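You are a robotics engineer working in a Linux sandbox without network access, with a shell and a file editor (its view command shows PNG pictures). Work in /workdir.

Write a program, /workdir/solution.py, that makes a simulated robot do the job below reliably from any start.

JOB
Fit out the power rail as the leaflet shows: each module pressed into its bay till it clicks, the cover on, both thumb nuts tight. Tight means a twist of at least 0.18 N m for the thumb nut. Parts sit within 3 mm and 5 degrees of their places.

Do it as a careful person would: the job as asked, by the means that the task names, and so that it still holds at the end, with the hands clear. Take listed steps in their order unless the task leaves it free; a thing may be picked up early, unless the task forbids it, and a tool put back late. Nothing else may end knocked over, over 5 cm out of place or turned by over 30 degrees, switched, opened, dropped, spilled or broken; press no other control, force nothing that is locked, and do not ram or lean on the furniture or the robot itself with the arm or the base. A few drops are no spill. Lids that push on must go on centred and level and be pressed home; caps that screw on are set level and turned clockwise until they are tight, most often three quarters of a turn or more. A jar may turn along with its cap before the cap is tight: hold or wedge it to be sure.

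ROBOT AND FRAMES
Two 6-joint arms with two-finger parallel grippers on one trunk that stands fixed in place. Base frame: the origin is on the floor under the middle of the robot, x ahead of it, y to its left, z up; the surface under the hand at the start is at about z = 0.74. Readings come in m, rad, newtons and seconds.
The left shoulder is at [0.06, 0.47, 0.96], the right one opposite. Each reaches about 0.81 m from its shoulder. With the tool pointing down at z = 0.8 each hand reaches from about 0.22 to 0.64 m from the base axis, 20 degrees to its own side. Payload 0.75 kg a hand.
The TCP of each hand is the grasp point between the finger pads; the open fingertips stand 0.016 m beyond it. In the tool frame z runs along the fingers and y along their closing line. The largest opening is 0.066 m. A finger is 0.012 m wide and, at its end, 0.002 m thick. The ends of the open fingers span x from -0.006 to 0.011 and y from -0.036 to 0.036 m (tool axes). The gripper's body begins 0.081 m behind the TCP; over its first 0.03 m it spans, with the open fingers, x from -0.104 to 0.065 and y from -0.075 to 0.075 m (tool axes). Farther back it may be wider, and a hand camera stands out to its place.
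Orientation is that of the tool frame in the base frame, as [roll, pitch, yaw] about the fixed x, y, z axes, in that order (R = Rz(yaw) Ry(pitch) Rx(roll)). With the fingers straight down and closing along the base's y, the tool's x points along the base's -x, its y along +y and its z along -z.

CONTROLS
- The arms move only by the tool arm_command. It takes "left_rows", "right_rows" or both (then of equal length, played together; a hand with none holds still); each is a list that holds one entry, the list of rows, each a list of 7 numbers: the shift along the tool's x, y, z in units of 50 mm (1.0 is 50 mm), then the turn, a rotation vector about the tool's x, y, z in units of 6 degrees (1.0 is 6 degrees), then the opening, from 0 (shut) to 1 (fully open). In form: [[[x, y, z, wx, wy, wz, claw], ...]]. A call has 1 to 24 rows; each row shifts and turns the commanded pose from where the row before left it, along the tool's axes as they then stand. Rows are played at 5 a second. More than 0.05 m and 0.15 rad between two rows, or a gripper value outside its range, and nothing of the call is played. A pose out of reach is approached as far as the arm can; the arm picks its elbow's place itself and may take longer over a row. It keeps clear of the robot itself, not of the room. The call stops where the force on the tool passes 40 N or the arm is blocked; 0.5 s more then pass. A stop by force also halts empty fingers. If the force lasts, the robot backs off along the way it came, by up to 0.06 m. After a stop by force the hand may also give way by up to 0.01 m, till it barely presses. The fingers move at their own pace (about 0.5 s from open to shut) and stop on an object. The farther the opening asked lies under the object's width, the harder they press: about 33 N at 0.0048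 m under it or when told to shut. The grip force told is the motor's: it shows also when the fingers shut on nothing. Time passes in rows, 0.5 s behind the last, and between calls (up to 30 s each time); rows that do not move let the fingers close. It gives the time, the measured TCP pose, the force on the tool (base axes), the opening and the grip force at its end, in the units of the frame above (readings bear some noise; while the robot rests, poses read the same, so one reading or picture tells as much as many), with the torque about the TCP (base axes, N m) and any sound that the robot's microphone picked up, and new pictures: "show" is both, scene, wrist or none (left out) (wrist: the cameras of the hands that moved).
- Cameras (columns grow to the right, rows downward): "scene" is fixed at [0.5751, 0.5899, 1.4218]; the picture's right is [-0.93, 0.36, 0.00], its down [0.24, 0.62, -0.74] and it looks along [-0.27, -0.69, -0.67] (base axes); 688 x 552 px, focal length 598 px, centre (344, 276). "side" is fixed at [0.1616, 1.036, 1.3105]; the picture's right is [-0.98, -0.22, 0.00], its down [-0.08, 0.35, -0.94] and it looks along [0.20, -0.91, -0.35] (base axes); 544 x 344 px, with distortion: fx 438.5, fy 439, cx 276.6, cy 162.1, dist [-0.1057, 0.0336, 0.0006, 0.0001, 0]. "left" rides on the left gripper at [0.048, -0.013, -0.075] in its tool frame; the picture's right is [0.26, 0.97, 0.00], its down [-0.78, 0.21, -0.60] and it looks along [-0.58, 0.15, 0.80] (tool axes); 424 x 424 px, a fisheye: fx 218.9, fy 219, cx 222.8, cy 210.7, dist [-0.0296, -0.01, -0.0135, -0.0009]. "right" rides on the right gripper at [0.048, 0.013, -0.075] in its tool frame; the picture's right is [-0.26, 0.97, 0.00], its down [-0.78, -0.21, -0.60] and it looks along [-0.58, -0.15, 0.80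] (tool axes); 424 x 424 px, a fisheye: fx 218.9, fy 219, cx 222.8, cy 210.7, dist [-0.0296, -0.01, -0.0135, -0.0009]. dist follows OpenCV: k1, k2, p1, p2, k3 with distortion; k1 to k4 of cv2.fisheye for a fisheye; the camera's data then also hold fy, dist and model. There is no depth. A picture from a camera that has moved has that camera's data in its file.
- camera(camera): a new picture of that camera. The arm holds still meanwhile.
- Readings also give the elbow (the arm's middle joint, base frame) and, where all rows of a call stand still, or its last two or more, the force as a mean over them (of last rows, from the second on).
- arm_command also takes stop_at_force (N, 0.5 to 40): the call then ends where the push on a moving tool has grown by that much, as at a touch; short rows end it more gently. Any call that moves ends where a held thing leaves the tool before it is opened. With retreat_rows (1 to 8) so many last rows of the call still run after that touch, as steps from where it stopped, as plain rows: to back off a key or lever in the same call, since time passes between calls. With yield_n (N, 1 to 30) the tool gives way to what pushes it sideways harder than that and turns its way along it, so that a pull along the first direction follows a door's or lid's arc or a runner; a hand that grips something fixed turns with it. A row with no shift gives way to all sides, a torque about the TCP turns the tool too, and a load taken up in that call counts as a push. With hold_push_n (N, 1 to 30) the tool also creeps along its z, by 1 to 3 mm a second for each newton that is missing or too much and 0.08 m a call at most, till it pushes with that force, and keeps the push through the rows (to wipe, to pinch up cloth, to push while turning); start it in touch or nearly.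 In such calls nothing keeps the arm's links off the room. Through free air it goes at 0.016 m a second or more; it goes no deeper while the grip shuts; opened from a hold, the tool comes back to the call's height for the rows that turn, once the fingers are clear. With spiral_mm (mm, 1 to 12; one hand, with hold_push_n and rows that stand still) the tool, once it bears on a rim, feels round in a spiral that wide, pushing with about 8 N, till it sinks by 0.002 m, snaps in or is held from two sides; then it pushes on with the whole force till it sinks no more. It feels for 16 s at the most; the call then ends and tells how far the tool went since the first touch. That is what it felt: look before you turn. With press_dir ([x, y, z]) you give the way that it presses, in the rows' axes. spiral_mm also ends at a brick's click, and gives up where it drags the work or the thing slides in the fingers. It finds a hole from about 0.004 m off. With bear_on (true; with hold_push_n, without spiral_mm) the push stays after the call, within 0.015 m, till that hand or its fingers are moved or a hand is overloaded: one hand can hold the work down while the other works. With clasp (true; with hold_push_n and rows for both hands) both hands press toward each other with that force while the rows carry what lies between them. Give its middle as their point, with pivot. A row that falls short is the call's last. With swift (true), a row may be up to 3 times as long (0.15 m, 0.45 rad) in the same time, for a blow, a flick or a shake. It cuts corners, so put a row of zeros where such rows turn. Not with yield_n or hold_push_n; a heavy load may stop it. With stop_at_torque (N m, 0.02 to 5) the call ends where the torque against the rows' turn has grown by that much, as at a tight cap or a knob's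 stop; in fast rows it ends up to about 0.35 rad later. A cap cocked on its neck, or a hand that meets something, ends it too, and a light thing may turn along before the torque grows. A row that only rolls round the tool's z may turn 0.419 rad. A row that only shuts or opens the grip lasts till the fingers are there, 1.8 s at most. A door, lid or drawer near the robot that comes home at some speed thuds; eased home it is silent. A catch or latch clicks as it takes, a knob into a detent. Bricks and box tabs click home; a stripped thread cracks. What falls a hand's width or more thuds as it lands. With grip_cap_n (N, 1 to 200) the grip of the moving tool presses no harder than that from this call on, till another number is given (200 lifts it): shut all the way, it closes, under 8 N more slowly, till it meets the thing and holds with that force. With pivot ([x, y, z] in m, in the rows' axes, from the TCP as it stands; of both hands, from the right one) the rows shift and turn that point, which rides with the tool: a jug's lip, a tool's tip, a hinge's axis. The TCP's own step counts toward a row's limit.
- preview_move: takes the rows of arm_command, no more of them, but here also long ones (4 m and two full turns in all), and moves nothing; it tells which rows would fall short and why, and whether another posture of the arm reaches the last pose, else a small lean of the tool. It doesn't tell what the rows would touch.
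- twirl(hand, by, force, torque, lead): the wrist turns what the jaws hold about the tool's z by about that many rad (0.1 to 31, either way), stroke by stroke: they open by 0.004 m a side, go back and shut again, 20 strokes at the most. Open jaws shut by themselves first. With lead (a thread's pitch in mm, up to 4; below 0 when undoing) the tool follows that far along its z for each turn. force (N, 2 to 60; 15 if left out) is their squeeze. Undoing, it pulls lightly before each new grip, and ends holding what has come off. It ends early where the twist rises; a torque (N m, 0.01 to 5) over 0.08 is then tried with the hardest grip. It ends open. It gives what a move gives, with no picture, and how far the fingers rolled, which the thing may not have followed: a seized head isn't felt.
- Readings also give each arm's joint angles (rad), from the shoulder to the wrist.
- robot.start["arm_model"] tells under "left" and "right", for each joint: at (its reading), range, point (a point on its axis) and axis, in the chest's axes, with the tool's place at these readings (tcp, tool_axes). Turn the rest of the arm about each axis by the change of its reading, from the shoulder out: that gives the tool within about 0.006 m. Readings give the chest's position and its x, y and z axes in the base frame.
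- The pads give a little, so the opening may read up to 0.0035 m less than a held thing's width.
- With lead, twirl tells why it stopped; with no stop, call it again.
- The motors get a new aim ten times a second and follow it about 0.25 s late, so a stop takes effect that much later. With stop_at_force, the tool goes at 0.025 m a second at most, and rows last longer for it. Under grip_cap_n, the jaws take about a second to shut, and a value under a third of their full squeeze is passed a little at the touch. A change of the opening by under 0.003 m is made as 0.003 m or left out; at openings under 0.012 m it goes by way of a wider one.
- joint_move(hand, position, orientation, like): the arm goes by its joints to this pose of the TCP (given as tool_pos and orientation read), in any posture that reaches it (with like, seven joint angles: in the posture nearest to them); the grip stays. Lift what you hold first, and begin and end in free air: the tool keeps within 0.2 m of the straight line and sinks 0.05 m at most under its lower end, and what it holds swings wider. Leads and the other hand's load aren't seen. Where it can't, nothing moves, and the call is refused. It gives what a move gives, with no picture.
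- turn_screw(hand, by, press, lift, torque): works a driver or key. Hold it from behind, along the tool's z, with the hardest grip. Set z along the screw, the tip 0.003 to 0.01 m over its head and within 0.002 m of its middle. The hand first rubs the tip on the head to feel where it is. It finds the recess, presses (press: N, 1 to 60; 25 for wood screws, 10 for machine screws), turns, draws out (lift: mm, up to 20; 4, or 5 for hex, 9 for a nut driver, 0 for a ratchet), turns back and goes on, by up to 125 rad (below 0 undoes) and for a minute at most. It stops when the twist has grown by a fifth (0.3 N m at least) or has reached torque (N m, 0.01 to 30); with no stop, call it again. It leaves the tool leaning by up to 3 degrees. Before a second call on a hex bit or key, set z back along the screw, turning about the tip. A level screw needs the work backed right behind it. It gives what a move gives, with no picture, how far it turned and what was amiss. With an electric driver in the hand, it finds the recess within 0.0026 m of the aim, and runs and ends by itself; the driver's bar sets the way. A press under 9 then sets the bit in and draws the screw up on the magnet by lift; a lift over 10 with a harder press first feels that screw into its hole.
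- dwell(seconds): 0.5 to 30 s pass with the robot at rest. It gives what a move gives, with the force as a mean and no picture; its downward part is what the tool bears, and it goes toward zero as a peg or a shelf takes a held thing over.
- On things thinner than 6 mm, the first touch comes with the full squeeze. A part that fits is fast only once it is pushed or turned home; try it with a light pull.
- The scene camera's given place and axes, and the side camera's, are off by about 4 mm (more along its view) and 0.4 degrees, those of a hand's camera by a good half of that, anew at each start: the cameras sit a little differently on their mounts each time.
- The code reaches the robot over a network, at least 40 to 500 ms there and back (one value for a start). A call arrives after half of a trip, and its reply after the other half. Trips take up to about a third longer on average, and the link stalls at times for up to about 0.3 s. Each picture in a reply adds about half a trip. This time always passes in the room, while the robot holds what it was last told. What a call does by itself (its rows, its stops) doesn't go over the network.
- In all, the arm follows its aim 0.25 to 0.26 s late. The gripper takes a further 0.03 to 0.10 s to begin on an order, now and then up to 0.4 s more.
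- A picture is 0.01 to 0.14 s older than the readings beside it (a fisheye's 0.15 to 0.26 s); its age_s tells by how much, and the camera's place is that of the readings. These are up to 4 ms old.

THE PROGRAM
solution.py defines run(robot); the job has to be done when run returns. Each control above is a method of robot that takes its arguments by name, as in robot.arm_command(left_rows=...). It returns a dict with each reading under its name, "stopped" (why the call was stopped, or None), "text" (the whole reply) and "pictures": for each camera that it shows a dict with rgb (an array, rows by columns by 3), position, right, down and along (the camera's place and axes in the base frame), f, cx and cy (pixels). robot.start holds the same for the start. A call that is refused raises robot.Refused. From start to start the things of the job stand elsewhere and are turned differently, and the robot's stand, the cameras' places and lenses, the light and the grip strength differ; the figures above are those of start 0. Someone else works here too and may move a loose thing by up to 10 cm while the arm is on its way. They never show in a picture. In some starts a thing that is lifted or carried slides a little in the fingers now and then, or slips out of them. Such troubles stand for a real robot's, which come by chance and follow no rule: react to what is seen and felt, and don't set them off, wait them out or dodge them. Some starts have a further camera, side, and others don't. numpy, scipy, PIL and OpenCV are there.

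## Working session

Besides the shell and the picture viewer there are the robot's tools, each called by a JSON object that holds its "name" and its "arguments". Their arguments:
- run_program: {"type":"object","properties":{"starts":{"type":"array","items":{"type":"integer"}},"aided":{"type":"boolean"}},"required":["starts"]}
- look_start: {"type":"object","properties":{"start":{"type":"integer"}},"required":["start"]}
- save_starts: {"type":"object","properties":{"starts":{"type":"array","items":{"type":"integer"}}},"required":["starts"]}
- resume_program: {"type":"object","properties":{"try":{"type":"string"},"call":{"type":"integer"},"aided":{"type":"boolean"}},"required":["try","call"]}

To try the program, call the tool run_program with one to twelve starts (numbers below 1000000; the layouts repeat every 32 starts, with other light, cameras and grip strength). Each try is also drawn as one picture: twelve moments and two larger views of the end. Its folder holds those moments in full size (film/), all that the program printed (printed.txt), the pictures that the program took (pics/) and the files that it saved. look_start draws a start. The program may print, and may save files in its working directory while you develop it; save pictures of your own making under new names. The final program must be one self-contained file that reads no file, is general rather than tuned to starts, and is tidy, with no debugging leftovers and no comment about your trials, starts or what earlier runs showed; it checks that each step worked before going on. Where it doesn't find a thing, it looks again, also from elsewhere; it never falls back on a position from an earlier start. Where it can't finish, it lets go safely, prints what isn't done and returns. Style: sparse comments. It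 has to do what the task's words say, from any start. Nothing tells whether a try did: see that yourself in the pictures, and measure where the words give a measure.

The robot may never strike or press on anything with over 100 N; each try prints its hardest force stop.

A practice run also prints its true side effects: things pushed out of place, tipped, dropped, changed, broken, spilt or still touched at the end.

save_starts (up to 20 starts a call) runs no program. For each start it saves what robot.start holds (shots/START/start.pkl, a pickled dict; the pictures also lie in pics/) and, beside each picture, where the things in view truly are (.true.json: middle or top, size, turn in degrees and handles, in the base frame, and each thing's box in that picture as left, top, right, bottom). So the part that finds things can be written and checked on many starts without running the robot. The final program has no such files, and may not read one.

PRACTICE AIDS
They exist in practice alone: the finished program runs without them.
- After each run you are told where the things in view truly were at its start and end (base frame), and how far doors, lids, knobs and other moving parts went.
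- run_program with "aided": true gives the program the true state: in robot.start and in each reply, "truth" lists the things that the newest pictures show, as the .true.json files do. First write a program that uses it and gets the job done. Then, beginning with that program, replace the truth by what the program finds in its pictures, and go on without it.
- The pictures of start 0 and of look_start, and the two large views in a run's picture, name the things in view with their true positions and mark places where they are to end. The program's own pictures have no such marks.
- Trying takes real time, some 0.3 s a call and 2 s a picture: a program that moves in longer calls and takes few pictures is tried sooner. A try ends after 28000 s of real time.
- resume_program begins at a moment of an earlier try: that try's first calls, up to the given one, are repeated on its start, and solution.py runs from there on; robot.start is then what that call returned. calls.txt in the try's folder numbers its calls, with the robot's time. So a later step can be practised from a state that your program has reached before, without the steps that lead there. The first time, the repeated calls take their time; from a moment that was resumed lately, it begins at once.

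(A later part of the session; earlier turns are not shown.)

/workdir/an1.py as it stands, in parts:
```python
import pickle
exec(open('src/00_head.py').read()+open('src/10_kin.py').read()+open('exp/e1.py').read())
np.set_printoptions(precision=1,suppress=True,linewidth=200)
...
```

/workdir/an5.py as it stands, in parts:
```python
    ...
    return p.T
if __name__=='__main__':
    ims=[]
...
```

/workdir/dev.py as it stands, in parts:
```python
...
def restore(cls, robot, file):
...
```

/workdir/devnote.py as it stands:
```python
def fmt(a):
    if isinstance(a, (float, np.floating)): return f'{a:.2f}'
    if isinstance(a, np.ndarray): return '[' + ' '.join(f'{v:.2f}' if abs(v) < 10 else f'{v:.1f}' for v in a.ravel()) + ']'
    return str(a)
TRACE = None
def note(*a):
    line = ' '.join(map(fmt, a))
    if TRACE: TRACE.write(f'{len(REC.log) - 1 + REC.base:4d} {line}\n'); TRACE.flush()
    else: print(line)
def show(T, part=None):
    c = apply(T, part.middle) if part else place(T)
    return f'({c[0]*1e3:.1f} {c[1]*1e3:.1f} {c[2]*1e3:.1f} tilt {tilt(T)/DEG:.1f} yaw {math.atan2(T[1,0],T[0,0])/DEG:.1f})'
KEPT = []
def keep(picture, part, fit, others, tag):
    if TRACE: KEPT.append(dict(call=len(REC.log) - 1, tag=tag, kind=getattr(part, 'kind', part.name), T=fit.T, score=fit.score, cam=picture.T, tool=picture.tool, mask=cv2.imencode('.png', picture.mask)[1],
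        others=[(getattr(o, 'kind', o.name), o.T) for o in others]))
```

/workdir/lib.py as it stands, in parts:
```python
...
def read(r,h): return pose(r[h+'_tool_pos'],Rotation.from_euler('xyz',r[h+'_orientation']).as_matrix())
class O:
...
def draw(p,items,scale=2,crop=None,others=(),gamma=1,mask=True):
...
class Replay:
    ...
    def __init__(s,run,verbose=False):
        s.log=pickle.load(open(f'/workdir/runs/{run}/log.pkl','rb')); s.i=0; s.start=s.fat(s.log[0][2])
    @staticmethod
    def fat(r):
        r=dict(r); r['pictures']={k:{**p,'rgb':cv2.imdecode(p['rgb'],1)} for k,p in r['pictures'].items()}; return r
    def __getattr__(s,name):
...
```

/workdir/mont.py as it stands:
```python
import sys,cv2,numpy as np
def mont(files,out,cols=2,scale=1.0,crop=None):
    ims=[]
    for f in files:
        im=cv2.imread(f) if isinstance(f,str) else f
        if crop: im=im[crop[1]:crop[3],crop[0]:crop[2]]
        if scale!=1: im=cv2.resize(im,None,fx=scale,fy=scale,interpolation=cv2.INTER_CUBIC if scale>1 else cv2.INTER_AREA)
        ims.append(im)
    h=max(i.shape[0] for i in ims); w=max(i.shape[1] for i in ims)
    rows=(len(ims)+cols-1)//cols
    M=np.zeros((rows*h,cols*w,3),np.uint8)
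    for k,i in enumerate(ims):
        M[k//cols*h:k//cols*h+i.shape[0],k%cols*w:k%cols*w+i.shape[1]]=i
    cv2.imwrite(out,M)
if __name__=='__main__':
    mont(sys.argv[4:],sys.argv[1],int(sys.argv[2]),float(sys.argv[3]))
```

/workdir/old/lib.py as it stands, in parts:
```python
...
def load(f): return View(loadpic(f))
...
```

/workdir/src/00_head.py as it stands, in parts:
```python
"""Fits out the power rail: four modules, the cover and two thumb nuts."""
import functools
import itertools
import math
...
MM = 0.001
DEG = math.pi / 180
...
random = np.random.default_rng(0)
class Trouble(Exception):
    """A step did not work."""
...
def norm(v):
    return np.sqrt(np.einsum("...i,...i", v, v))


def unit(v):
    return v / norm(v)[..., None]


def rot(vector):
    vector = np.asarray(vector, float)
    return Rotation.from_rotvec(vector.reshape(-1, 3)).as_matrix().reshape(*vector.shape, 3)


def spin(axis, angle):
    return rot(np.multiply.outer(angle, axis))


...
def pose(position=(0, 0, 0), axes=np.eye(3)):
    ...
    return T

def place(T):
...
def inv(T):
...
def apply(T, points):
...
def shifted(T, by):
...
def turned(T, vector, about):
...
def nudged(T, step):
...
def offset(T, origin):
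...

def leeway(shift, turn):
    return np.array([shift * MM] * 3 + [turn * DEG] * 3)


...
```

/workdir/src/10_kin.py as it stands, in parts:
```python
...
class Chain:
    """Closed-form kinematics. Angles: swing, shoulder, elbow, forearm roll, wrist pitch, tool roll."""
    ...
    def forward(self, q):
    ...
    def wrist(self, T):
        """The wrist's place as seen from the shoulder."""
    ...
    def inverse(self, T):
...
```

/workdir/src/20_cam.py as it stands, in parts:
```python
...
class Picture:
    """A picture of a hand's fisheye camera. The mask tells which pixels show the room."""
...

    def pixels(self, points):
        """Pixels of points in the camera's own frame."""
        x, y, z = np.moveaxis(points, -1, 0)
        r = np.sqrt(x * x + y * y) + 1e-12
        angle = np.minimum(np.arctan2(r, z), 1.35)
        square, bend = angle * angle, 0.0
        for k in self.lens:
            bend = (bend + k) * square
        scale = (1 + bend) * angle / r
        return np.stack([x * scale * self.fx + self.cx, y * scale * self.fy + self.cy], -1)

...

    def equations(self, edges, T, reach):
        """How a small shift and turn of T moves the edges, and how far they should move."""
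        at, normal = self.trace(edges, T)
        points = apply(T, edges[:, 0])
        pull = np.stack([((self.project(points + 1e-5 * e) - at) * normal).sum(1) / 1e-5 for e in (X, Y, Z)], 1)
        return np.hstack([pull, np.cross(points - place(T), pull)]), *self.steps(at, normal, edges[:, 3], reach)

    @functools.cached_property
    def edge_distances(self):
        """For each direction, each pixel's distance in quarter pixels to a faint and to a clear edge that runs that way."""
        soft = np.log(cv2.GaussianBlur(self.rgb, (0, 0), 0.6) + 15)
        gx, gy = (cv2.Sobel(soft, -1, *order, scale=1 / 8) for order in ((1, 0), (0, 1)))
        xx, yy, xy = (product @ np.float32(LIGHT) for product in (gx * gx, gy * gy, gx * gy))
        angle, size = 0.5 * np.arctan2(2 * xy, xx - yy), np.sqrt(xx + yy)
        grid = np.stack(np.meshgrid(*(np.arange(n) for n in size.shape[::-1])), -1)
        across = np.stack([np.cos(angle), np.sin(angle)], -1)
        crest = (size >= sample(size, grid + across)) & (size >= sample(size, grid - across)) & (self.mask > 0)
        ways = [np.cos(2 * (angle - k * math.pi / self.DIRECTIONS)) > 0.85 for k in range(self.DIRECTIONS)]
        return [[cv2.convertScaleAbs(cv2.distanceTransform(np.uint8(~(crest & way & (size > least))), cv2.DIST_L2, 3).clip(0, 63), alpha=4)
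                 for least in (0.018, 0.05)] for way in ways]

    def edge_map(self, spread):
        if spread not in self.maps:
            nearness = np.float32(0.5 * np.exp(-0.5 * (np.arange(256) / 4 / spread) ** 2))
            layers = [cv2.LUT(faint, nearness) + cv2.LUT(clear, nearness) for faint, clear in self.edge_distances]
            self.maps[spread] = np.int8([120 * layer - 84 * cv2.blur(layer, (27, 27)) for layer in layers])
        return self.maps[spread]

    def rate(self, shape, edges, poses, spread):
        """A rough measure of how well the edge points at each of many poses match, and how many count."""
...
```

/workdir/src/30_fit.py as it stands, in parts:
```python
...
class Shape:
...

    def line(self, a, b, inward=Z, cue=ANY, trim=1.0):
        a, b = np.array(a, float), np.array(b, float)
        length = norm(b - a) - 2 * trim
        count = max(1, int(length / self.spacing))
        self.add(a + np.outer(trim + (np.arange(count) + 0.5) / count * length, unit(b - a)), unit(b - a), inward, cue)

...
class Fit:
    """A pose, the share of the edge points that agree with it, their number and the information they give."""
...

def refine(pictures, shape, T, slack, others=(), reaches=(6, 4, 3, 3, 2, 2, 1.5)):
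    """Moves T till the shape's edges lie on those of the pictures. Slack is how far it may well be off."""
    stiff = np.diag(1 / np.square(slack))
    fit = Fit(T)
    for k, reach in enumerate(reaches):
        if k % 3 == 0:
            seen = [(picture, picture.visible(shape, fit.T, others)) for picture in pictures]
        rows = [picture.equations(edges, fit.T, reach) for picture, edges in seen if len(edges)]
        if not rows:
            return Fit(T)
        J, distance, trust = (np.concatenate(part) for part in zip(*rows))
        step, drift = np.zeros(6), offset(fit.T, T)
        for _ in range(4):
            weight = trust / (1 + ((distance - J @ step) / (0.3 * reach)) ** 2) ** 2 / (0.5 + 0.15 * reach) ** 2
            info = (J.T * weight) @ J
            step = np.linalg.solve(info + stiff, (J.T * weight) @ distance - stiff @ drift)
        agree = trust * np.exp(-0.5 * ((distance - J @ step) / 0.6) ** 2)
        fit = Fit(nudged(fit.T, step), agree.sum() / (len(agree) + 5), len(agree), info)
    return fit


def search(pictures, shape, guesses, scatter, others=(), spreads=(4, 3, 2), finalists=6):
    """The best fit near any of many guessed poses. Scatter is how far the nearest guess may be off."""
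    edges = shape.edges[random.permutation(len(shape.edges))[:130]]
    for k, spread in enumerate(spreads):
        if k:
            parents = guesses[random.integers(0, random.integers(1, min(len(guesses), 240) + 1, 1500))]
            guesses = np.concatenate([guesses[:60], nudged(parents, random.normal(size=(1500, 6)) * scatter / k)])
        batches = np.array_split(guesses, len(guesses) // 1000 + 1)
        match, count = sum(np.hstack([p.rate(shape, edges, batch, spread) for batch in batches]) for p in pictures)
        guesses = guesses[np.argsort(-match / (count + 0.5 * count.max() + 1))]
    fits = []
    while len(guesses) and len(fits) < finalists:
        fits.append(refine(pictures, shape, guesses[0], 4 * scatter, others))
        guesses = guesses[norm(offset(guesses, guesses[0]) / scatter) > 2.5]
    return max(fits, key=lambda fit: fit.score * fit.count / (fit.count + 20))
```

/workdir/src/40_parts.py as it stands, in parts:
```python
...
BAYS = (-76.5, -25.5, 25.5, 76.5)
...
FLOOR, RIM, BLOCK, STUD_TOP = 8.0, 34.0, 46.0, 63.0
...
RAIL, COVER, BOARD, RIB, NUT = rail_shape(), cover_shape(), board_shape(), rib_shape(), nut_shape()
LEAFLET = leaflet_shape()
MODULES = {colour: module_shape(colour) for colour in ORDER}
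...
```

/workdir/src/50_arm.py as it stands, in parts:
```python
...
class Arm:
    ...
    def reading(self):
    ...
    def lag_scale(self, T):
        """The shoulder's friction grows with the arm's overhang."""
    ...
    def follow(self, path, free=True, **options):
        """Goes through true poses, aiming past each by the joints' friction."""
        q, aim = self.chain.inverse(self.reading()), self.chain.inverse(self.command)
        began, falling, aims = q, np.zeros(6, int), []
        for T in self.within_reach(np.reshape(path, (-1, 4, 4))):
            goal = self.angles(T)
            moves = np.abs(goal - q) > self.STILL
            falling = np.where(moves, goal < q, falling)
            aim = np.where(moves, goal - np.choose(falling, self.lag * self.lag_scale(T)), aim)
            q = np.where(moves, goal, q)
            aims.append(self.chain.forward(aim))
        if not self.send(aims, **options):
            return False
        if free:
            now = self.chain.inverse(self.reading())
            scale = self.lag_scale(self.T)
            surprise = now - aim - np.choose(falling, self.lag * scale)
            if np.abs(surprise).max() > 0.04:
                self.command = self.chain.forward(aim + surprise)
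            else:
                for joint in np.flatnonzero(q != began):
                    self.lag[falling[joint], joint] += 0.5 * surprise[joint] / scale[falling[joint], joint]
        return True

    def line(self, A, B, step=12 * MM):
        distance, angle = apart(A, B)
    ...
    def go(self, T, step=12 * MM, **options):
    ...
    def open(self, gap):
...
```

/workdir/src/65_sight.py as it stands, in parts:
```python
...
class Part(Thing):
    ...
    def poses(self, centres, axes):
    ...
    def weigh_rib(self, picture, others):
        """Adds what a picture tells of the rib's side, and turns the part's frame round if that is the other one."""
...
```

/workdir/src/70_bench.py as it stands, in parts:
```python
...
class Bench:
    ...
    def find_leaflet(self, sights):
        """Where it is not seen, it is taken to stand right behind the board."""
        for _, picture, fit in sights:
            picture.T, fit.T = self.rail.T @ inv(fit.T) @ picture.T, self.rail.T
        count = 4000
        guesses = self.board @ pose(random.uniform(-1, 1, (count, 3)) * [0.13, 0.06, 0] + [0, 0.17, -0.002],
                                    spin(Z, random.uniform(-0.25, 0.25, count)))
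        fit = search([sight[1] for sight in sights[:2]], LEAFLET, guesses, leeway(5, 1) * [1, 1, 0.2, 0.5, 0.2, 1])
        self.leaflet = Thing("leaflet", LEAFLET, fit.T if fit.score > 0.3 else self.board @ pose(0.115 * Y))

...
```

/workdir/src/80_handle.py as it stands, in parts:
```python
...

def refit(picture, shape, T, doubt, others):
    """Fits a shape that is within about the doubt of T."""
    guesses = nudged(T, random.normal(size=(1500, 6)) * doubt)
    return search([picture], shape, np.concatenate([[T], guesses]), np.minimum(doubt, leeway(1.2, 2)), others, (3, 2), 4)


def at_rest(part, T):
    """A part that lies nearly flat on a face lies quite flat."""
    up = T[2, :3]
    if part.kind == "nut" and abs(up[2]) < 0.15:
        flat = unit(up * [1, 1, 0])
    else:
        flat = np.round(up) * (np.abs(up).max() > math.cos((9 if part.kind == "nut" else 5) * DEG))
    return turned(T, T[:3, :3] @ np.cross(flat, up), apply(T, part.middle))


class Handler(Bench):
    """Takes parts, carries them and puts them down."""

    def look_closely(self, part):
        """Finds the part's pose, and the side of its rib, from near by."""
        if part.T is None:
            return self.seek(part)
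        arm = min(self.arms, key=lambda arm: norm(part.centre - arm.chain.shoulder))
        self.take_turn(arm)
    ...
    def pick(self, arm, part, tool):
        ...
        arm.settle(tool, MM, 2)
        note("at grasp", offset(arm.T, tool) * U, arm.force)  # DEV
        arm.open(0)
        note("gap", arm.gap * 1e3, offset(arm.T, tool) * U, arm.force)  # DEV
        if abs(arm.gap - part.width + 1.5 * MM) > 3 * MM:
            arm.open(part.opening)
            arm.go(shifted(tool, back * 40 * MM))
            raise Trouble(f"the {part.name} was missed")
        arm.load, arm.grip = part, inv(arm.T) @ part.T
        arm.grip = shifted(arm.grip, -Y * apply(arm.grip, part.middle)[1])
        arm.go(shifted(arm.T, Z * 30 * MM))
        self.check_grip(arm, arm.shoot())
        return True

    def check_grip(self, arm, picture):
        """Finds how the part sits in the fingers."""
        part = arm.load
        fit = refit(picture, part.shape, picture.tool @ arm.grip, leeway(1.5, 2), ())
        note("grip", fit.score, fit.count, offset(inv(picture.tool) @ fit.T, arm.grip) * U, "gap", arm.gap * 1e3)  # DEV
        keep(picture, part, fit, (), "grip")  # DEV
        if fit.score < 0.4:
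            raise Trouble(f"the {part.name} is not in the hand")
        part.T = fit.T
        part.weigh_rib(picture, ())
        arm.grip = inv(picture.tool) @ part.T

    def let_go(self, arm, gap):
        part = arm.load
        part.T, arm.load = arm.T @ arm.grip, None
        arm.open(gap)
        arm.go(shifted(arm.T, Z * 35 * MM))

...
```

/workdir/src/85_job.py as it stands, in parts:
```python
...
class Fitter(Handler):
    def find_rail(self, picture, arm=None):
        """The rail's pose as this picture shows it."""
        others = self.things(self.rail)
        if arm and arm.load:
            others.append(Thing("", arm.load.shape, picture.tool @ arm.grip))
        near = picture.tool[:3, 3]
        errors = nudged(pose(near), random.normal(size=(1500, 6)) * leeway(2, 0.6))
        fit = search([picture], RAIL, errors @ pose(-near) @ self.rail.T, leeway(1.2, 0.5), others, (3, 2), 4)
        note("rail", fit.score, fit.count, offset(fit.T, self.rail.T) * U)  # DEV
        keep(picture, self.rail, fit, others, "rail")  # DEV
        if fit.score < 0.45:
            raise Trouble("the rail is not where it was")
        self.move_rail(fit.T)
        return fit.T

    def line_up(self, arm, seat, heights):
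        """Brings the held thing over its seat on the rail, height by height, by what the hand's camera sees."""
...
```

```bash
cd /workdir && for s in 0 4; do grep -v "candidate\|rib \[" runs/007_start$s/trace.txt | cut -c1-150; echo; done
cat > kv.py <<'E'
"""kv.py run [first last] : draws kept fits"""
from lib import *
def kept(run):
    log=pickle.load(open(f'runs/{run}/log.pkl','rb')); out=[]
    for k in pickle.load(open(f'runs/{run}/kept.pkl','rb')):
        i=k['call']
        while log[i][0]!='camera': i-=1
        shot=list(log[i][2]['pictures'].values())[0]; p=Picture({**shot,'rgb':cv2.imdecode(shot['rgb'],1)})
        p.T,p.tool,p.mask=k['cam'],k['tool'],cv2.imdecode(k['mask'],0); k['pic']=p; k['i']=i; out.append(k)
    return out
SH={**MODULES,'nut':NUT,'rail':RAIL,'cover':COVER,'leaflet':LEAFLET}
if __name__=='__main__':
    run=sys.argv[1]; lo,hi=(int(sys.argv[2]),int(sys.argv[3])) if len(sys.argv)>3 else (0,9999)
    by={}
    for k in kept(run):
        if lo<=k['i']<=hi: by.setdefault(k['i'],[]).append(k)
    ims=[]; sc=float(sys.argv[4]) if len(sys.argv)>4 else 1
    for i,ks in by.items():
        im=draw(ks[0]['pic'],[(SH[k['kind']],k['T']) for k in ks],sc,others=[O(SH[n],T) for n,T in ks[-1]['others'] if n in SH and n not in [k['kind'] for k in ks]],mask=False)[:int(330*sc)]
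        cv2.putText(im,f"{i} "+' '.join(f"{k['tag']} {k['score']:.2f}" for k in ks),(2,im.shape[0]-6),0,.5,(255,255,255),1); ims.append(im)
    mont(ims,'v/a.png',min(len(ims),int(4/sc)))
E
python3 kv.py 007_start0
```

```text
  26 CHECKPOINT survey
  29 sight red module 0.73 122 contrast 0.95 (403.7 -373.6 773.6 tilt 0.0 yaw -46.1) moved [3.34 0.09 -1.05]
  29    rib now 0.50 (403.7 -373.6 773.6 tilt 0.0 yaw -46.1)
  29 plan red module right 0.61 lean 50.00 closing [-1.00 0.00 0.00] rests 708
  32 sight red module 0.72 113 contrast 0.89 (404.8 -374.1 773.6 tilt 0.2 yaw -46.4) moved [1.17 -0.48 0.00]
  32    rib now 1.66 (404.8 -374.1 773.6 tilt 0.0 yaw -46.4)
  36 at grasp [-0.10 2.25 0.56 0.10 -0.17 0.43] [3.90 0.60 -5.50]
  37 gap 43.90 [-0.46 1.40 0.58 -0.24 -0.18 0.52] [3.08 -0.13 -1.02]
  39 grip 0.60 88 [0.84 0.19 1.83 0.06 5.16 -0.79] gap 43.90
  39 next 0.11 3.34
  42 grip 0.59 84 [1.19 -2.05 -1.68 4.45 0.03 3.06] gap 43.90
  42 rail 0.78 417 [0.39 0.44 0.64 0.26 -0.09 -0.17]
  42 line up [-0.09 -1.48 15.5 0.07 0.09 -4.92]
  46    went [-0.79 -0.91 -0.85 -0.27 0.12 0.33]
  47 grip 0.67 84 [0.04 -0.22 -0.10 0.71 0.00 0.55] gap 43.90
  47 rail 0.77 345 [0.05 -0.73 -0.47 0.03 0.17 -0.10]
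  47 line up [0.59 -1.27 2.81 -0.20 -0.16 -0.42]
  51    went [0.38 -0.43 0.94 0.27 -0.02 0.11]
  52 grip 0.67 83 [0.11 -0.09 -0.17 0.15 -0.02 0.13] gap 43.90
  52 rail 0.77 342 [-0.07 -0.16 0.07 0.02 0.18 -0.02]
  52 line up [0.39 -0.21 2.17 0.04 0.31 -0.14]
  56    went [0.20 0.29 2.02 -0.14 -0.12 0.28]
  56 CHECKPOINT over
  57 down 0 [0.93 0.92 5.71 0.41 -0.55 -0.03] [0.80 0.60 -0.90]
  58 grip 0.66 83 [0.11 0.05 -0.12 -0.07 0.02 -0.01] gap 43.90
  58 rail 0.78 336 [0.03 0.21 0.10 0.00 0.26 0.02]
  58   at [-0.97 0.83 5.08 0.50 0.51 0.09]
  59 down -3 [1.00 1.21 9.62 0.70 -0.44 -0.05] [-2.40 -3.60 0.00]
  60 grip 0.63 84 [-0.17 0.23 0.24 -0.63 0.01 -0.46] gap 43.90
  60 rail 0.77 339 [-0.20 -0.15 0.02 -0.02 0.25 -0.05]
  60   at [-1.68 1.23 5.64 0.52 0.74 0.84]
  61 down -6 [1.87 3.86 16.7 1.47 -0.82 0.40] [-3.00 -2.70 1.30]
  62 grip 0.62 84 [0.00 0.03 0.01 -0.07 -0.02 0.00] gap 43.90
  62 rail 0.76 341 [0.36 0.34 0.33 -0.02 0.27 0.06]
  62   at [-4.72 1.97 9.81 0.89 1.58 0.45]
  63 down -9 [2.15 4.26 19.5 1.83 -0.98 0.08] [-3.30 -5.30 1.80]
  64 grip 0.64 82 [0.08 -0.93 -0.17 2.68 -0.05 1.82] gap 43.90
  64 rail 0.77 344 [-0.48 -0.19 -0.06 -0.04 0.25 -0.07]
  64   at [-4.44 2.23 9.62 1.01 1.90 -3.06]
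  64 CHECKPOINT in

  26 CHECKPOINT survey
  29 sight red module 0.78 124 contrast 0.98 (630.2 -206.8 771.6 tilt 0.6 yaw -12.6) moved [0.24 1.24 -0.41]
  29    rib now 0.87 (630.2 -206.8 771.6 tilt 0.0 yaw -12.6)
  29 plan red module right 4.09 lean 40.00 closing [1.00 -0.00 0.00] rests 652
  33 sight red module 0.71 136 contrast 0.71 (630.6 -208.0 773.4 tilt 3.7 yaw -12.9) moved [0.42 -1.18 1.83]
  33    rib now 0.87 (630.6 -208.0 773.4 tilt 0.0 yaw -12.9)
  37 at grasp [-1.43 -0.80 -4.79 -0.06 0.28 -0.18] [6.40 2.00 -2.70]
  38 gap 43.90 [-1.83 -1.11 -4.60 -0.18 0.50 -0.38] [-0.34 0.42 -0.44]
  40 grip 0.67 83 [-0.87 1.91 -0.04 -2.30 -1.59 -1.79] gap 43.90
  40 next inf 3.93
  44 put down (399.9 -6.6 761.8 tilt 0.2 yaw -105.3) [1.40 3.13 2.26 0.87 -0.37 0.28] [-2.70 -5.10 3.00]
  46 plan red module left 0.12 lean 40.00 closing [1.00 -0.00 0.00] rests 652
  52 sight red module 0.78 124 contrast 0.75 (403.4 -1.2 761.0 tilt 2.1 yaw -103.3) moved [3.48 5.40 -0.73]
  52    rib now 0.87 (403.4 -1.2 761.0 tilt 0.0 yaw -103.3)
  56 at grasp [0.36 -0.35 0.16 -0.12 -0.27 0.07] [2.70 -4.10 -2.80]
  57 gap 43.90 [-0.04 0.26 0.86 -0.10 -0.22 0.01] [1.95 -3.96 -0.38]
  59 grip 0.76 89 [1.04 1.10 -1.65 -1.66 0.00 -1.17] gap 43.90
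  59 next 0.00 3.13
  61 grip 0.68 90 [-0.62 0.41 0.15 -0.56 -0.87 -0.07] gap 43.90
  61 rail 0.73 165 [0.51 2.06 -0.78 0.39 0.56 0.25]
  61 line up [3.97 -3.12 11.8 -0.63 -1.01 -0.34]
  65    went [1.01 -1.26 1.87 -0.07 -0.28 0.04]
  66 grip 0.66 89 [-0.76 -0.08 -0.57 -0.23 -1.23 0.47] gap 43.90
  66 rail 0.78 150 [-0.24 -0.52 0.48 0.26 1.46 0.03]
  66 line up [1.07 -0.53 5.30 -0.38 0.29 -0.37]
  70    went [-0.17 1.49 -1.15 0.12 0.19 -0.13]
  71 grip 0.63 89 [0.01 -0.11 0.04 0.08 0.04 0.07] gap 43.90
  71 rail 0.78 148 [0.23 0.29 -0.68 0.54 0.72 0.06]
  71 line up [-1.48 -0.48 0.86 -0.99 0.16 -0.13]
  75    went [0.22 -0.50 0.21 -0.11 -0.06 0.01]
  75 CHECKPOINT over
  76 down 0 [-0.79 -0.03 -0.71 0.11 0.05 -0.27] [1.10 -1.00 1.20]
  77 grip 0.63 89 [0.64 0.08 0.43 0.10 1.02 -0.29] gap 43.90
  77 rail 0.84 148 [0.91 0.05 -0.05 0.22 -0.24 -0.00]
  77   at [0.34 -0.86 -0.31 -0.06 0.59 0.11]
  78 down -3 [0.28 0.20 0.48 -0.28 -0.02 -0.00] [-6.40 6.90 2.30]
  79 grip 0.63 89 [-0.24 0.10 -0.06 -0.16 -0.29 0.03] gap 43.90
  79 rail 0.81 150 [0.78 0.03 -0.52 -0.06 -2.56 -0.00]
  79   at [0.75 -0.62 -1.46 -3.73 0.38 -0.13]
  80 down -6 [-0.03 -0.48 2.60 0.22 0.01 -0.35] [-6.20 5.10 2.30]
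  81 grip 0.64 89 [0.09 -0.12 0.01 0.15 0.11 0.03] gap 43.90
  81 rail 0.83 151 [-1.13 -0.13 0.77 0.17 0.34 0.04]
  81   at [0.73 -0.63 -3.41 -0.44 0.91 -0.29]
  82 down -9 [0.06 -0.72 1.73 0.08 -0.13 -0.29] [2.80 -2.00 2.00]
  83 grip 0.64 89 [0.03 -0.35 -0.08 0.23 0.19 0.40] gap 43.90
  83 rail 0.85 154 [0.03 0.16 -0.08 0.20 -0.16 -0.06]
  83   at [0.37 -0.63 -6.93 -0.67 1.12 -0.37]
  83 CHECKPOINT in
```

View /workdir/v/a.png

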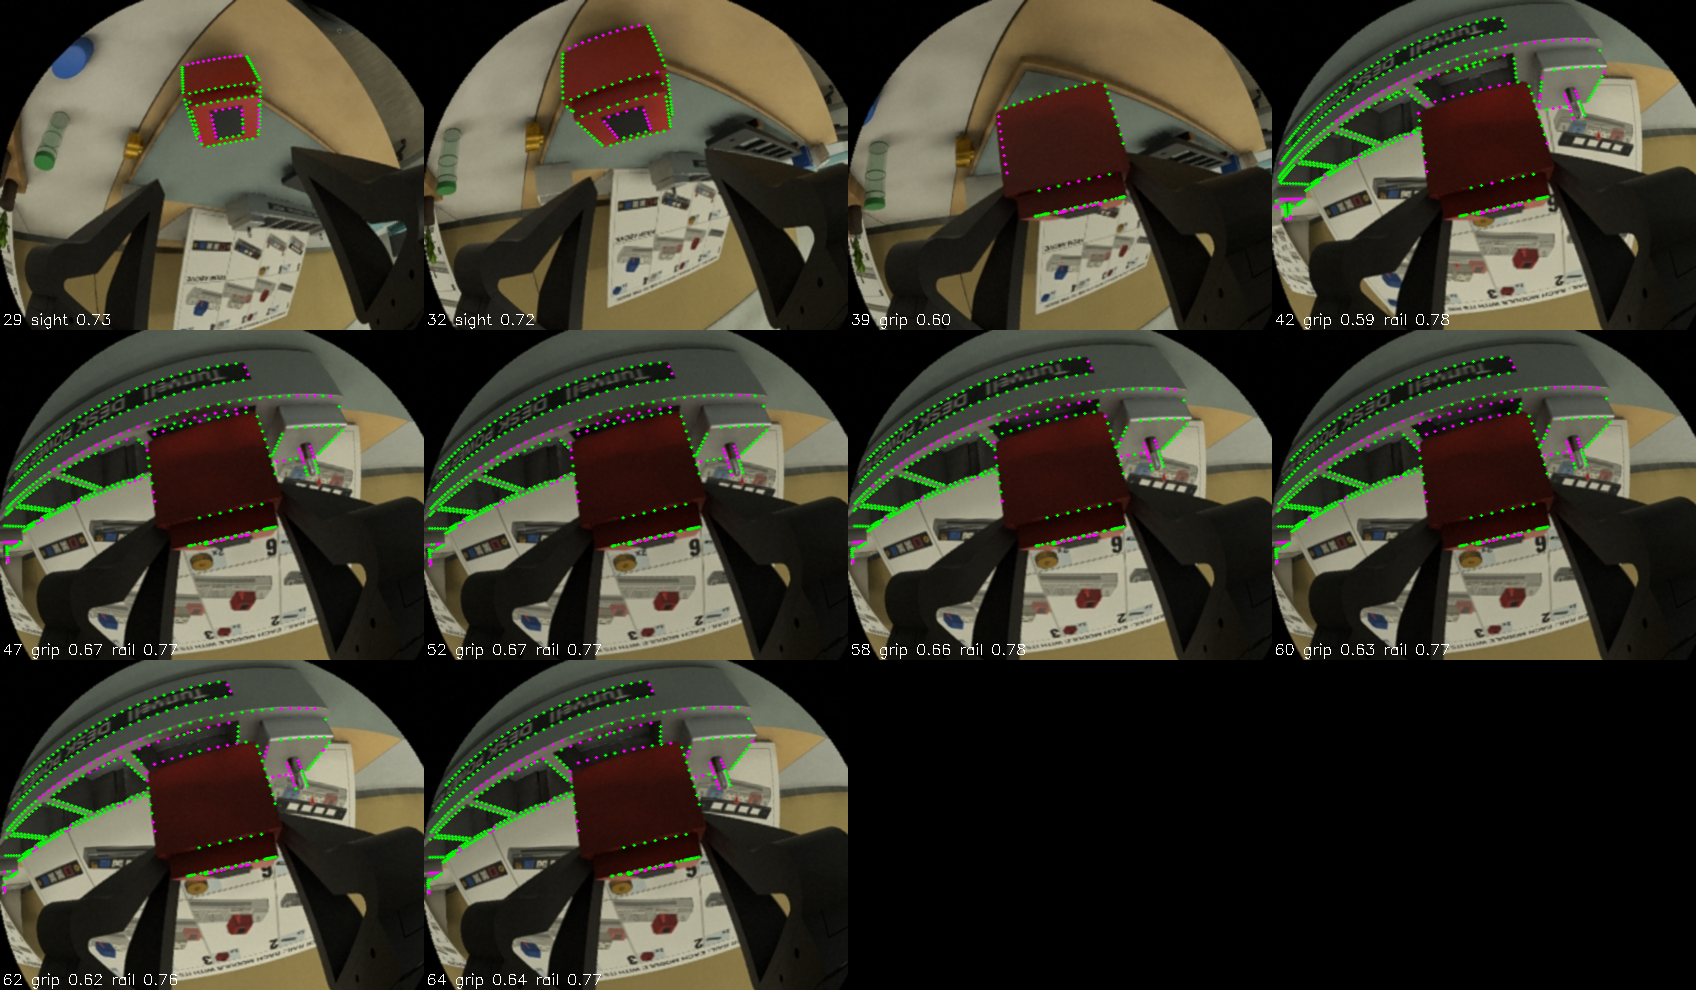

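```bash
cd /workdir && cat > jl.py <<'E'
"""jl.py run side first last: commanded and measured joints"""
from lib import *
run,side,lo,hi=sys.argv[1],sys.argv[2],int(sys.argv[3]),int(sys.argv[4])
log=pickle.load(open(f'runs/{run}/log.pkl','rb')); ch=Chain(log[0][2],side); cmd=read(log[0][2],side)
for i,(n,kw,r) in enumerate(log):
    if side+'_rows' in kw:
        for row in kw[side+'_rows'][0]: cmd=cmd@pose(np.array(row[:3])*.05,rot(np.array(row[3:6])*6*DEG))
        T=read(r,side)
        if lo<=i<=hi: print(i,len(kw[side+'_rows'][0]),'cmd',ch.inverse(cmd).round(3).tolist(),'err',((ch.inverse(T)-ch.inverse(cmd))*1e3).round(0),'str %.4f %.4f'%(norm(ch.wrist(cmd)),norm(ch.wrist(T))),(place(T)*1e3).round(1),(offset(T,cmd)*U)[:3].round(1),r.get(side+'_mean force',r[side+'_contact_force']))
        if r['stopped']: cmd=T
print(ch.limits)
E
python3 jl.py 007_start0 right 40 64
```

```text
40 24 cmd [0.55, 0.535, 1.504, 0.077, 0.959, -0.036] err [-4. -7.  6. 15. -1. -9.] str 0.4808 0.4797 [ 479.4 -198.1  857. ] [-0.9 -0.4  2. ] [-6.0, -4.4, -0.3]
41 16 cmd [0.937, 1.026, 0.926, -1.047, 0.871, 1.531] err [-0. -4. -3.  9. 10. -6.] str 0.5660 0.5663 [555.7 -20.5 836.7] [-0.1 -1.3  2.2] [-2.2, -2.9, 0.3]
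43 4 cmd [0.909, 0.956, 1.023, -1.103, 0.752, 1.551] err [  2.  39. -12.  21.   8. -15.] str 0.5549 0.5563 [560.8 -22.9 827.6] [ -3.6  -2.  -23.5] [5.5, 9.7, -4.7]
44 2 cmd [0.916, 0.956, 1.026, -1.103, 0.752, 1.551] err [ -1.  38. -15.  12.   9. -11.] str 0.5545 0.5563 [559.5 -20.8 828.8] [ -1.   -3.  -20.9] [5.8, 6.4, -2.9]
45 2 cmd [0.918, 0.957, 1.035, -1.103, 0.752, 1.551] err [-1. 36. -6.  4.  6. -1.] str 0.5534 0.5541 [556.8 -22.7 824.1] [ -1.7  -4.1 -21.7] [6.2, 8.3, -3.9]
46 2 cmd [0.918, 0.958, 1.028, -1.103, 0.752, 1.551] err [-1. 34.  1.  6.  6. -4.] str 0.5542 0.5541 [556.6 -22.6 824.2] [ -2.8  -5.2 -23.8] [3.2, 3.2, -3.4]
48 2 cmd [0.91, 0.958, 1.044, -1.135, 0.736, 1.567] err [ 4. 33. -5.  8.  5. -4.] str 0.5523 0.5529 [558.9 -22.6 824.4] [ -4.1  -1.3 -20.6] [4.8, 8.6, -3.4]
49 2 cmd [0.916, 0.96, 1.035, -1.121, 0.736, 1.55] err [-1. 31.  0.  3.  4. -3.] str 0.5534 0.5533 [558.3 -21.5 824.7] [ -2.2  -4.5 -21.1] [1.7, 1.8, -2.9]
50 2 cmd [0.916, 0.961, 1.034, -1.117, 0.738, 1.563] err [ -0.  31.  -5.  10.   5. -12.] str 0.5535 0.5541 [558.1 -20.6 825.4] [ -2.2  -3.3 -19.3] [-0.7, -0.8, -1.8]
51 2 cmd [0.91, 0.962, 1.041, -1.116, 0.738, 1.563] err [ 3. 27. -1.  4. -0. -2.] str 0.5526 0.5528 [558.1 -22.7 823.5] [ -3.6  -1.  -18. ] [4.3, 7.8, -3.8]
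53 2 cmd [0.915, 0.963, 1.038, -1.118, 0.736, 1.552] err [-1. 27.  0.  6.  5. -0.] str 0.5530 0.5530 [557.8 -22.3 823.7] [ -2.2  -4.1 -18.3] [0.0, -1.5, -2.2]
54 2 cmd [0.915, 0.965, 1.038, -1.118, 0.736, 1.552] err [-0. 24.  2.  2.  3. -1.] str 0.5530 0.5528 [557.8 -21.7 824.8] [ -2.1  -3.4 -16.5] [1.3, 1.2, -1.2]
55 2 cmd [0.91, 0.966, 1.038, -1.117, 0.736, 1.552] err [ 3. 23. -0.  7.  4. -3.] str 0.5530 0.5530 [558.3 -22.5 824.1] [ -3.6  -1.7 -16.3] [-0.4, 0.6, -2.0]
56 2 cmd [0.914, 0.967, 1.038, -1.118, 0.736, 1.552] err [-1. 21. -1.  8.  4. -5.] str 0.5530 0.5532 [558.1 -22.  824.6] [ -1.8  -3.3 -14.7] [-2.1, -2.9, -0.6]
57 4 cmd [0.914, 0.974, 1.035, -1.13, 0.736, 1.567] err [ 0. 16. -0.  9.  5. -2.] str 0.5534 0.5534 [558.9 -21.4 826.3] [ -1.8  -2.6 -11.2] [0.8, 0.6, -0.9]
59 6 cmd [0.914, 0.981, 1.032, -1.125, 0.736, 1.568] err [-0.  8.  1.  9.  4. -3.] str 0.5537 0.5535 [559.1 -21.1 827.2] [-1.2 -2.1 -6.4] [-2.4, -3.6, 0.0]
61 8 cmd [0.917, 0.992, 1.02, -1.126, 0.748, 1.581] err [-1. -3.  3.  7. -5. -6.] str 0.5552 0.5549 [559.8 -18.6 831.2] [-0.4  0.1  0.2] [-3.0, -2.7, 1.3]
63 12 cmd [0.917, 0.998, 1.017, -1.126, 0.746, 1.582] err [-0. -6.  1.  4.  1.  4.] str 0.5556 0.5555 [560.1 -18.2 831. ] [0.1 0.2 3.3] [-3.3, -5.3, 1.8]
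[[-3.05 -1.82  0.03 -3.05 -1.83 -3.05]
 [ 3.05  1.22  3.11  3.05  2.2   3.05]]
```

```bash
cd /workdir && python3 kv.py 007_start4 50 72 1.33
```

```text
(no output)
```

View /workdir/v/a.png

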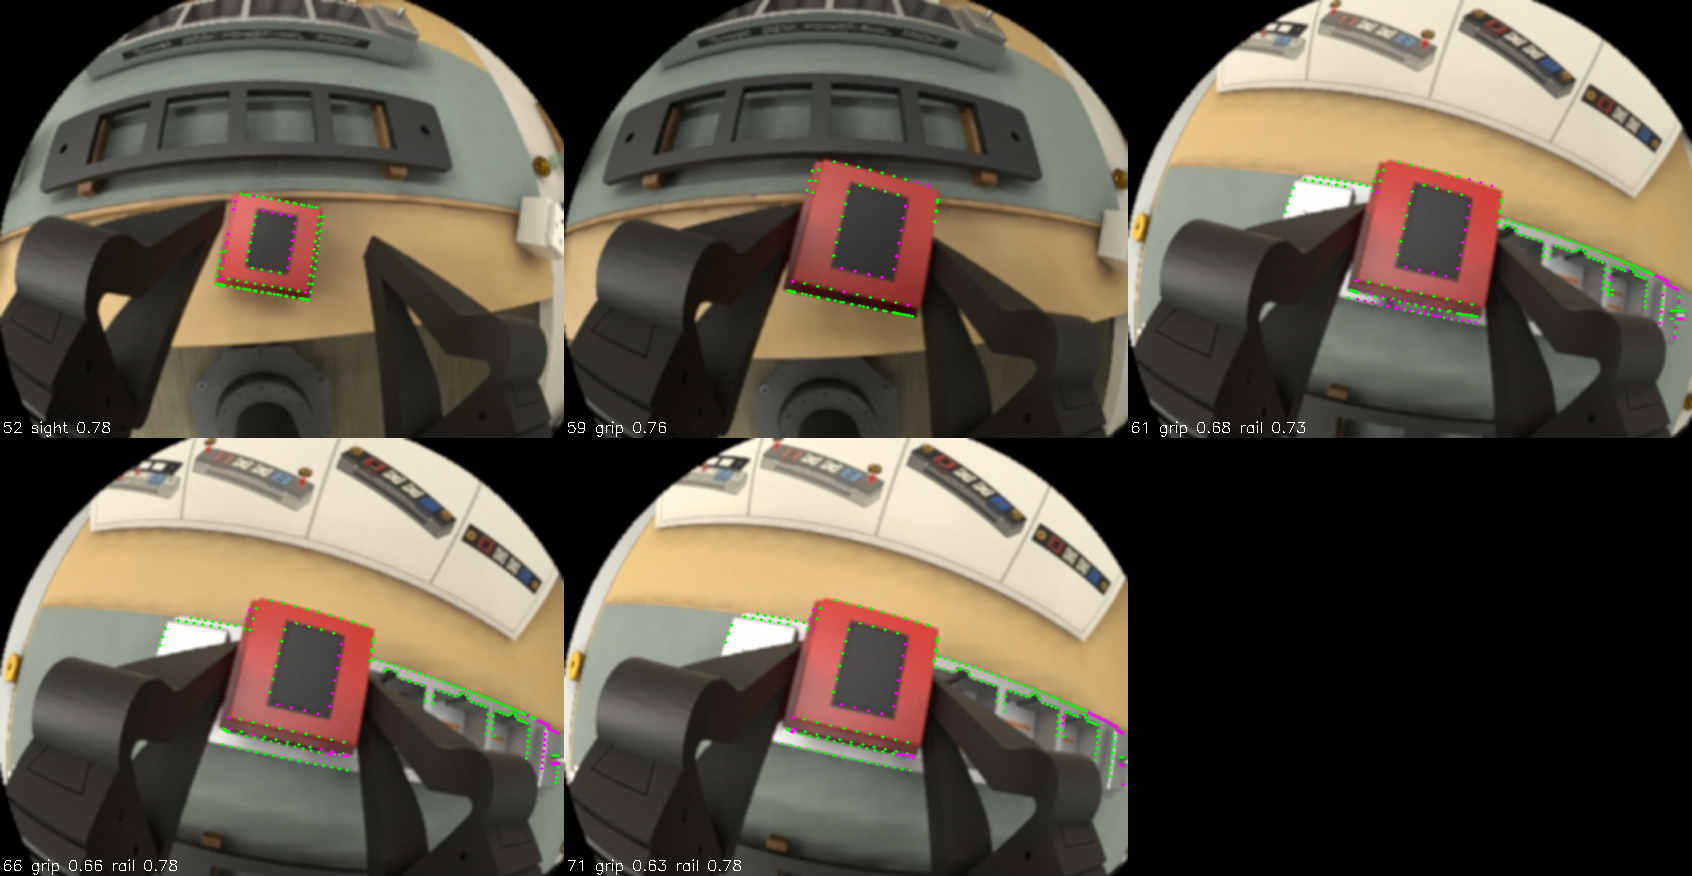

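```bash
cd /workdir && python3 - <<'E'
def sub(f,*pairs):
    s=open('src/'+f).read()
    for a,b in pairs:
        assert a in s,(f,a[:60]); s=s.replace(a,b)
    open('src/'+f,'w').write(s)
open('ed.py','w').write('''def sub(f,*pairs):
    f=f if '/' in f else 'src/'+f
    s=open(f).read()
    for a,b in pairs:
        assert a in s,(f,a[:60]); s=s.replace(a,b)
    open(f,'w').write(s)
def cut(f,a,b,new):
    f=f if '/' in f else 'src/'+f
    s=open(f).read(); i=s.index(a); j=s.index(b,i+1) if b else len(s)
    open(f,'w').write(s[:i]+new+s[j:])
''')
from ed import *
cut('50_arm.py','        if free:\n','    def line(','''        if free:
            scale = self.lag_scale(self.T)
            rests = self.chain.inverse(self.reading()) - aim
            surprise = (rests - np.choose(falling, self.lag * scale)) * (np.abs(q - began) > 2 * self.STILL)
            if np.abs(surprise).max() > 0.045:
                self.command = self.chain.forward(aim + surprise)
            else:
                joints = falling, np.arange(6)
                self.lag[joints] += 0.5 * surprise / scale[joints]
        return True

''')
sub('20_cam.py',('''    @functools.cached_property
    def edge_distances(self):''','''    def edge_distances(self):'''),
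('''        if spread not in self.maps:
''','''        if not self.maps:
            self.maps["distances"] = self.edge_distances()
        if spread not in self.maps:
'''),('in self.edge_distances]','in self.maps["distances"]]'),
('''    def pixels(self''','''    def taken_from(self, T):
        same = copy.copy(self)
        same.T = T
        return same

    def pixels(self'''))
sub('00_head.py',('import functools\n','import copy\n'))
sub('30_fit.py',('def refine(pictures, shape, T, slack, others=(), reaches=(6, 4, 3, 3, 2, 2, 1.5)):\n    """Moves T till the shape\'s edges lie on those of the pictures. Slack is how far it may well be off."""',
 'def refine(pictures, shape, T, slack, others=(), reaches=(6, 4, 3, 3, 2, 2, 1.5), expected=None):\n    """Moves T till the shape\'s edges lie on those of the pictures. Slack is how far it may be from the expected pose."""'),
 ('offset(fit.T, T)','offset(fit.T, T if expected is None else expected)'))
cut('30_fit.py','def search(',None,'''def search(pictures, shape, guesses, scatter, others=(), spreads=(4, 3, 2), finalists=6, slack=None, expected=None):
    """The best fit near any of many guessed poses. Scatter is how far the nearest guess may be off."""
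    edges = shape.edges[random.permutation(len(shape.edges))[:130]]
    for k, spread in enumerate(spreads):
        if k:
            parents = guesses[random.integers(0, random.integers(1, min(len(guesses), 240) + 1, 1500))]
            guesses = np.concatenate([guesses[:60], nudged(parents, random.normal(size=(1500, 6)) * scatter / k)])
        batches = np.array_split(guesses, len(guesses) // 1000 + 1)
        match, count = sum(np.hstack([p.rate(shape, edges, batch, spread) for batch in batches]) for p in pictures)
        guesses = guesses[np.argsort(-match / (count + 0.5 * count.max() + 1))]
    fits = []
    while len(guesses) and len(fits) < finalists:
        fits.append(refine(pictures, shape, guesses[0], 4 * scatter if slack is None else slack, others, expected=expected))
        guesses = guesses[norm(offset(guesses, guesses[0]) / scatter) > 2.5]
    return max(fits, key=lambda fit: fit.score * fit.count / (fit.count + 20))


def refit(picture, shape, T, doubt, others=()):
    """Fits a shape that is within about the doubt of T."""
    guesses = nudged(T, random.normal(size=(1500, 6)) * doubt)
    return search([picture], shape, guesses, np.minimum(0.6 * doubt, leeway(1.2, 2)), others, (3, 2), 4, doubt, T)
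''')
sub('00_head.py',('''def leeway(shift, turn):
    return np.array([shift * MM] * 3 + [turn * DEG] * 3)''','''def leeway(shift, turn):
    """Six numbers from mm and degrees, each given once or for every axis."""
    return np.concatenate([np.ones(3) * shift * MM, np.ones(3) * turn * DEG])'''))
sub('70_bench.py',('leeway(5, 1) * [1, 1, 0.2, 0.5, 0.2, 1]','leeway((5, 5, 1), (0.5, 0.2, 1))'))
cut('80_handle.py','def refit(','def at_rest','')
sub('80_handle.py',('''        arm.load, arm.grip = part, inv(arm.T) @ part.T
        arm.grip = shifted(arm.grip, -Y * apply(arm.grip, part.middle)[1])
''','''        arm.load, arm.grip = part, squared(part, inv(arm.T) @ part.T)
'''),('class Handler(Bench):','''def squared(part, grip):
    """The jaws centre a part and set it square to themselves."""
    closing = grip[1, :3]
    square = unit(closing * [1, 1, 0]) if part.kind == "nut" else np.round(closing)
    grip = turned(grip, grip[:3, :3] @ np.cross(square, closing), apply(grip, part.middle))
    return shifted(grip, -Y * apply(grip, part.middle)[1])


class Handler(Bench):'''))
cut('80_handle.py','    def check_grip(','    def let_go','''    def check_grip(self, arm, picture):
        """Finds how the part sits in the fingers."""
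        part, view, grip = arm.load, picture.taken_from(arm.mount), squared(arm.load, arm.grip)
        fit = refit(view, part.shape, grip, leeway((1.5, 0.5, 1.5), (0.4, 0.8, 0.4)))
        slid = refit(view, part.shape, grip, leeway((4, 0.5, 4), (0.4, 7, 0.4)))
        note("grip", fit.score, slid.score, fit.count, offset(fit.T, arm.grip) * U, offset(slid.T, fit.T) * U, "gap", arm.gap * 1e3)  # DEV
        fit = slid if slid.score > fit.score + 0.04 else fit
        keep(picture, part, Fit(picture.tool @ fit.T, fit.score), (), "grip")  # DEV
        if fit.score < 0.4:
            raise Trouble(f"the {part.name} is not in the hand")
        part.T = picture.tool @ fit.T
        part.weigh_rib(picture, ())
        arm.grip = inv(picture.tool) @ part.T

''')
cut('85_job.py','        near = picture.tool','        note("rail"','''        fit = refit(picture, RAIL, self.rail.T, leeway(2.5, (0.3, 0.3, 0.8)), others)
''')
E
cat > exp/m2.py <<'E'
def run(robot):
    b = restore(Fitter, robot, '007_start4/ck_over.pkl')
    arm = b.arms[0]
    seat = pose(np.array([BAYS[0], 0, RIM]) * MM)
    for dx, dy, yaw in ((0,0,0), (1,0,0), (-1,0,0), (0,1,0), (0,-1,0), (2,0,0), (-2,0,0), (0,2,0), (0,-2,0), (0,0,2.5), (0,0,-2.5)):
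        s = seat @ pose(np.array([dx, dy, 0]) * MM, spin(Z, yaw * DEG))
        arm.go(b.rail.T @ shifted(s, Z * 8 * MM) @ inv(arm.grip))
        rail = b.line_up(arm, s, [2 * MM])
        goal = rail @ shifted(s, -Z * 8 * MM) @ inv(arm.grip)
        before = offset(inv(rail) @ arm.T @ arm.grip, seat) * U
        arm.go(goal, 1.5 * MM, free=False)
        print((dx, dy, yaw), fmt(before), '->', fmt(offset(inv(rail) @ arm.T @ arm.grip, seat) * U), fmt(arm.force))
        arm.go(shifted(arm.T, Z * 10 * MM), 3 * MM)
E
./build.sh exp/m2.py
```

```text
1427 solution.py
```

{"name": "resume_program", "arguments": {"try": "007_start4", "call": 75}}

```text
start 4: the program ran to its end; ended at 257 s after 87 calls; force stops 0; side effects: rail switch is still touched; picture: runs/008_start4/film.png
truly, at the start (base frame, m): rail cover middle [0.485, 0.015, 0.766], turned -90.0 degrees; red switch module middle [0.633, -0.204, 0.773], turned -12.0 degrees; white mains module middle [0.502, 0.24, 0.773], turned 7.0 degrees; white mains module middle [0.421, -0.252, 0.769], turned 162.0 degrees; blue charging module middle [0.416, 0.294, 0.769], turned 127.0 degrees; thumb nut middle [0.586, 0.339, 0.748], turned 163.0 degrees; thumb nut middle [0.506, -0.317, 0.753], turned 6.0 degrees; power rail board middle [0.543, 0.015, 0.751], turned -90.0 degrees; power rail middle [0.603, 0.015, 0.781], turned -90.0 degrees; filler cap middle [0.458, -0.392, 0.748], turned 90.0 degrees; gauge cap middle [0.533, -0.392, 0.766], turned 90.0 degrees; purple cutting middle [0.444, -0.472, 0.794], turned 170.0 degrees
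truly, at the end (base frame, m): rail cover middle [0.485, 0.015, 0.766], turned -90.0 degrees; red switch module middle [0.603, 0.089, 0.819], turned -92.0 degrees; white mains module middle [0.502, 0.24, 0.773], turned 7.0 degrees; white mains module middle [0.421, -0.252, 0.769], turned 163.0 degrees; blue charging module middle [0.415, 0.294, 0.769], turned 127.0 degrees; thumb nut middle [0.586, 0.339, 0.748], turned 163.0 degrees; thumb nut middle [0.506, -0.317, 0.753], turned 6.0 degrees; power rail middle [0.602, 0.015, 0.781], turned -90.0 degrees; power rail board middle [0.543, 0.015, 0.751], turned -90.0 degrees; power rail leaflet middle [0.818, 0.097, 0.873], turned -92.0 degrees; purple cutting middle [0.444, -0.472, 0.794], turned 170.0 degrees; filler cap middle [0.458, -0.392, 0.748], turned 90.0 degrees; green cutting middle [0.51, -0.472, 0.794], turned 90.0 degrees; gauge cap middle [0.533, -0.392, 0.766], turned 90.0 degrees; purple cutting middle [0.576, -0.472, 0.794], turned -110.0 degrees; cutting block middle [0.543, -0.472, 0.75], turned -90.0 degrees
(0, 0, 0) [-0.48 -0.81 0.57 -0.39 -0.09 0.08] -> [0.78 0.94 -5.67 0.11 -0.03 0.13] [-4.40 3.60 2.20]
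(1, 0, 0) [0.03 -0.51 2.58 0.11 0.35 -0.10] -> [0.35 -0.54 -7.96 -0.03 0.25 0.09] [-10.2 8.80 3.40]
(-1, 0, 0) [-1.38 -0.09 3.16 0.02 0.29 -0.03] -> [0.43 -0.32 -8.36 0.20 -0.16 -0.11] [1.30 -2.40 3.20]
(0, 1, 0) [-0.25 1.16 1.98 0.05 0.24 0.00] -> [0.86 3.87 -0.54 0.71 -0.00 -0.21] [-1.20 -0.10 7.60]
(0, -1, 0) [1.38 1.52 5.15 0.25 -0.34 -0.23] -> [0.15 0.49 -5.96 0.59 -0.42 -0.04] [4.10 -2.40 3.00]
(2, 0, 0) [1.34 -0.15 1.59 0.02 0.37 -0.23] -> [0.08 0.37 -7.72 0.21 0.13 -0.05] [2.80 -2.60 2.50]
(-2, 0, 0) [-0.79 -0.25 2.25 -0.08 -0.44 -0.09] -> [0.28 0.04 -6.23 0.18 -0.37 -0.04] [-4.50 3.80 1.60]
(0, 2, 0) [3.46 1.84 4.35 0.36 -0.20 -0.03] -> [3.78 4.92 1.25 1.23 -0.49 -0.52] [-0.10 -3.30 10.2]
(0, -2, 0) [0.33 -1.45 2.05 -0.24 -0.33 -0.01] -> [1.31 0.33 1.25 0.55 -0.18 -0.40] [-4.00 3.70 8.50]
(0, 0, 2.5) [0.16 0.22 2.50 0.01 0.01 2.26] -> [0.13 0.79 -0.24 0.57 0.38 2.12] [-3.70 4.10 8.50]
(0, 0, -2.5) [-0.06 0.63 2.44 0.22 -0.14 -2.53] -> [0.48 0.93 -1.36 0.35 -0.45 -2.54] [-5.00 4.30 6.10]
calls 87 pictures 11 real 185 in calls 180 cpu 5 clock 256.8
```

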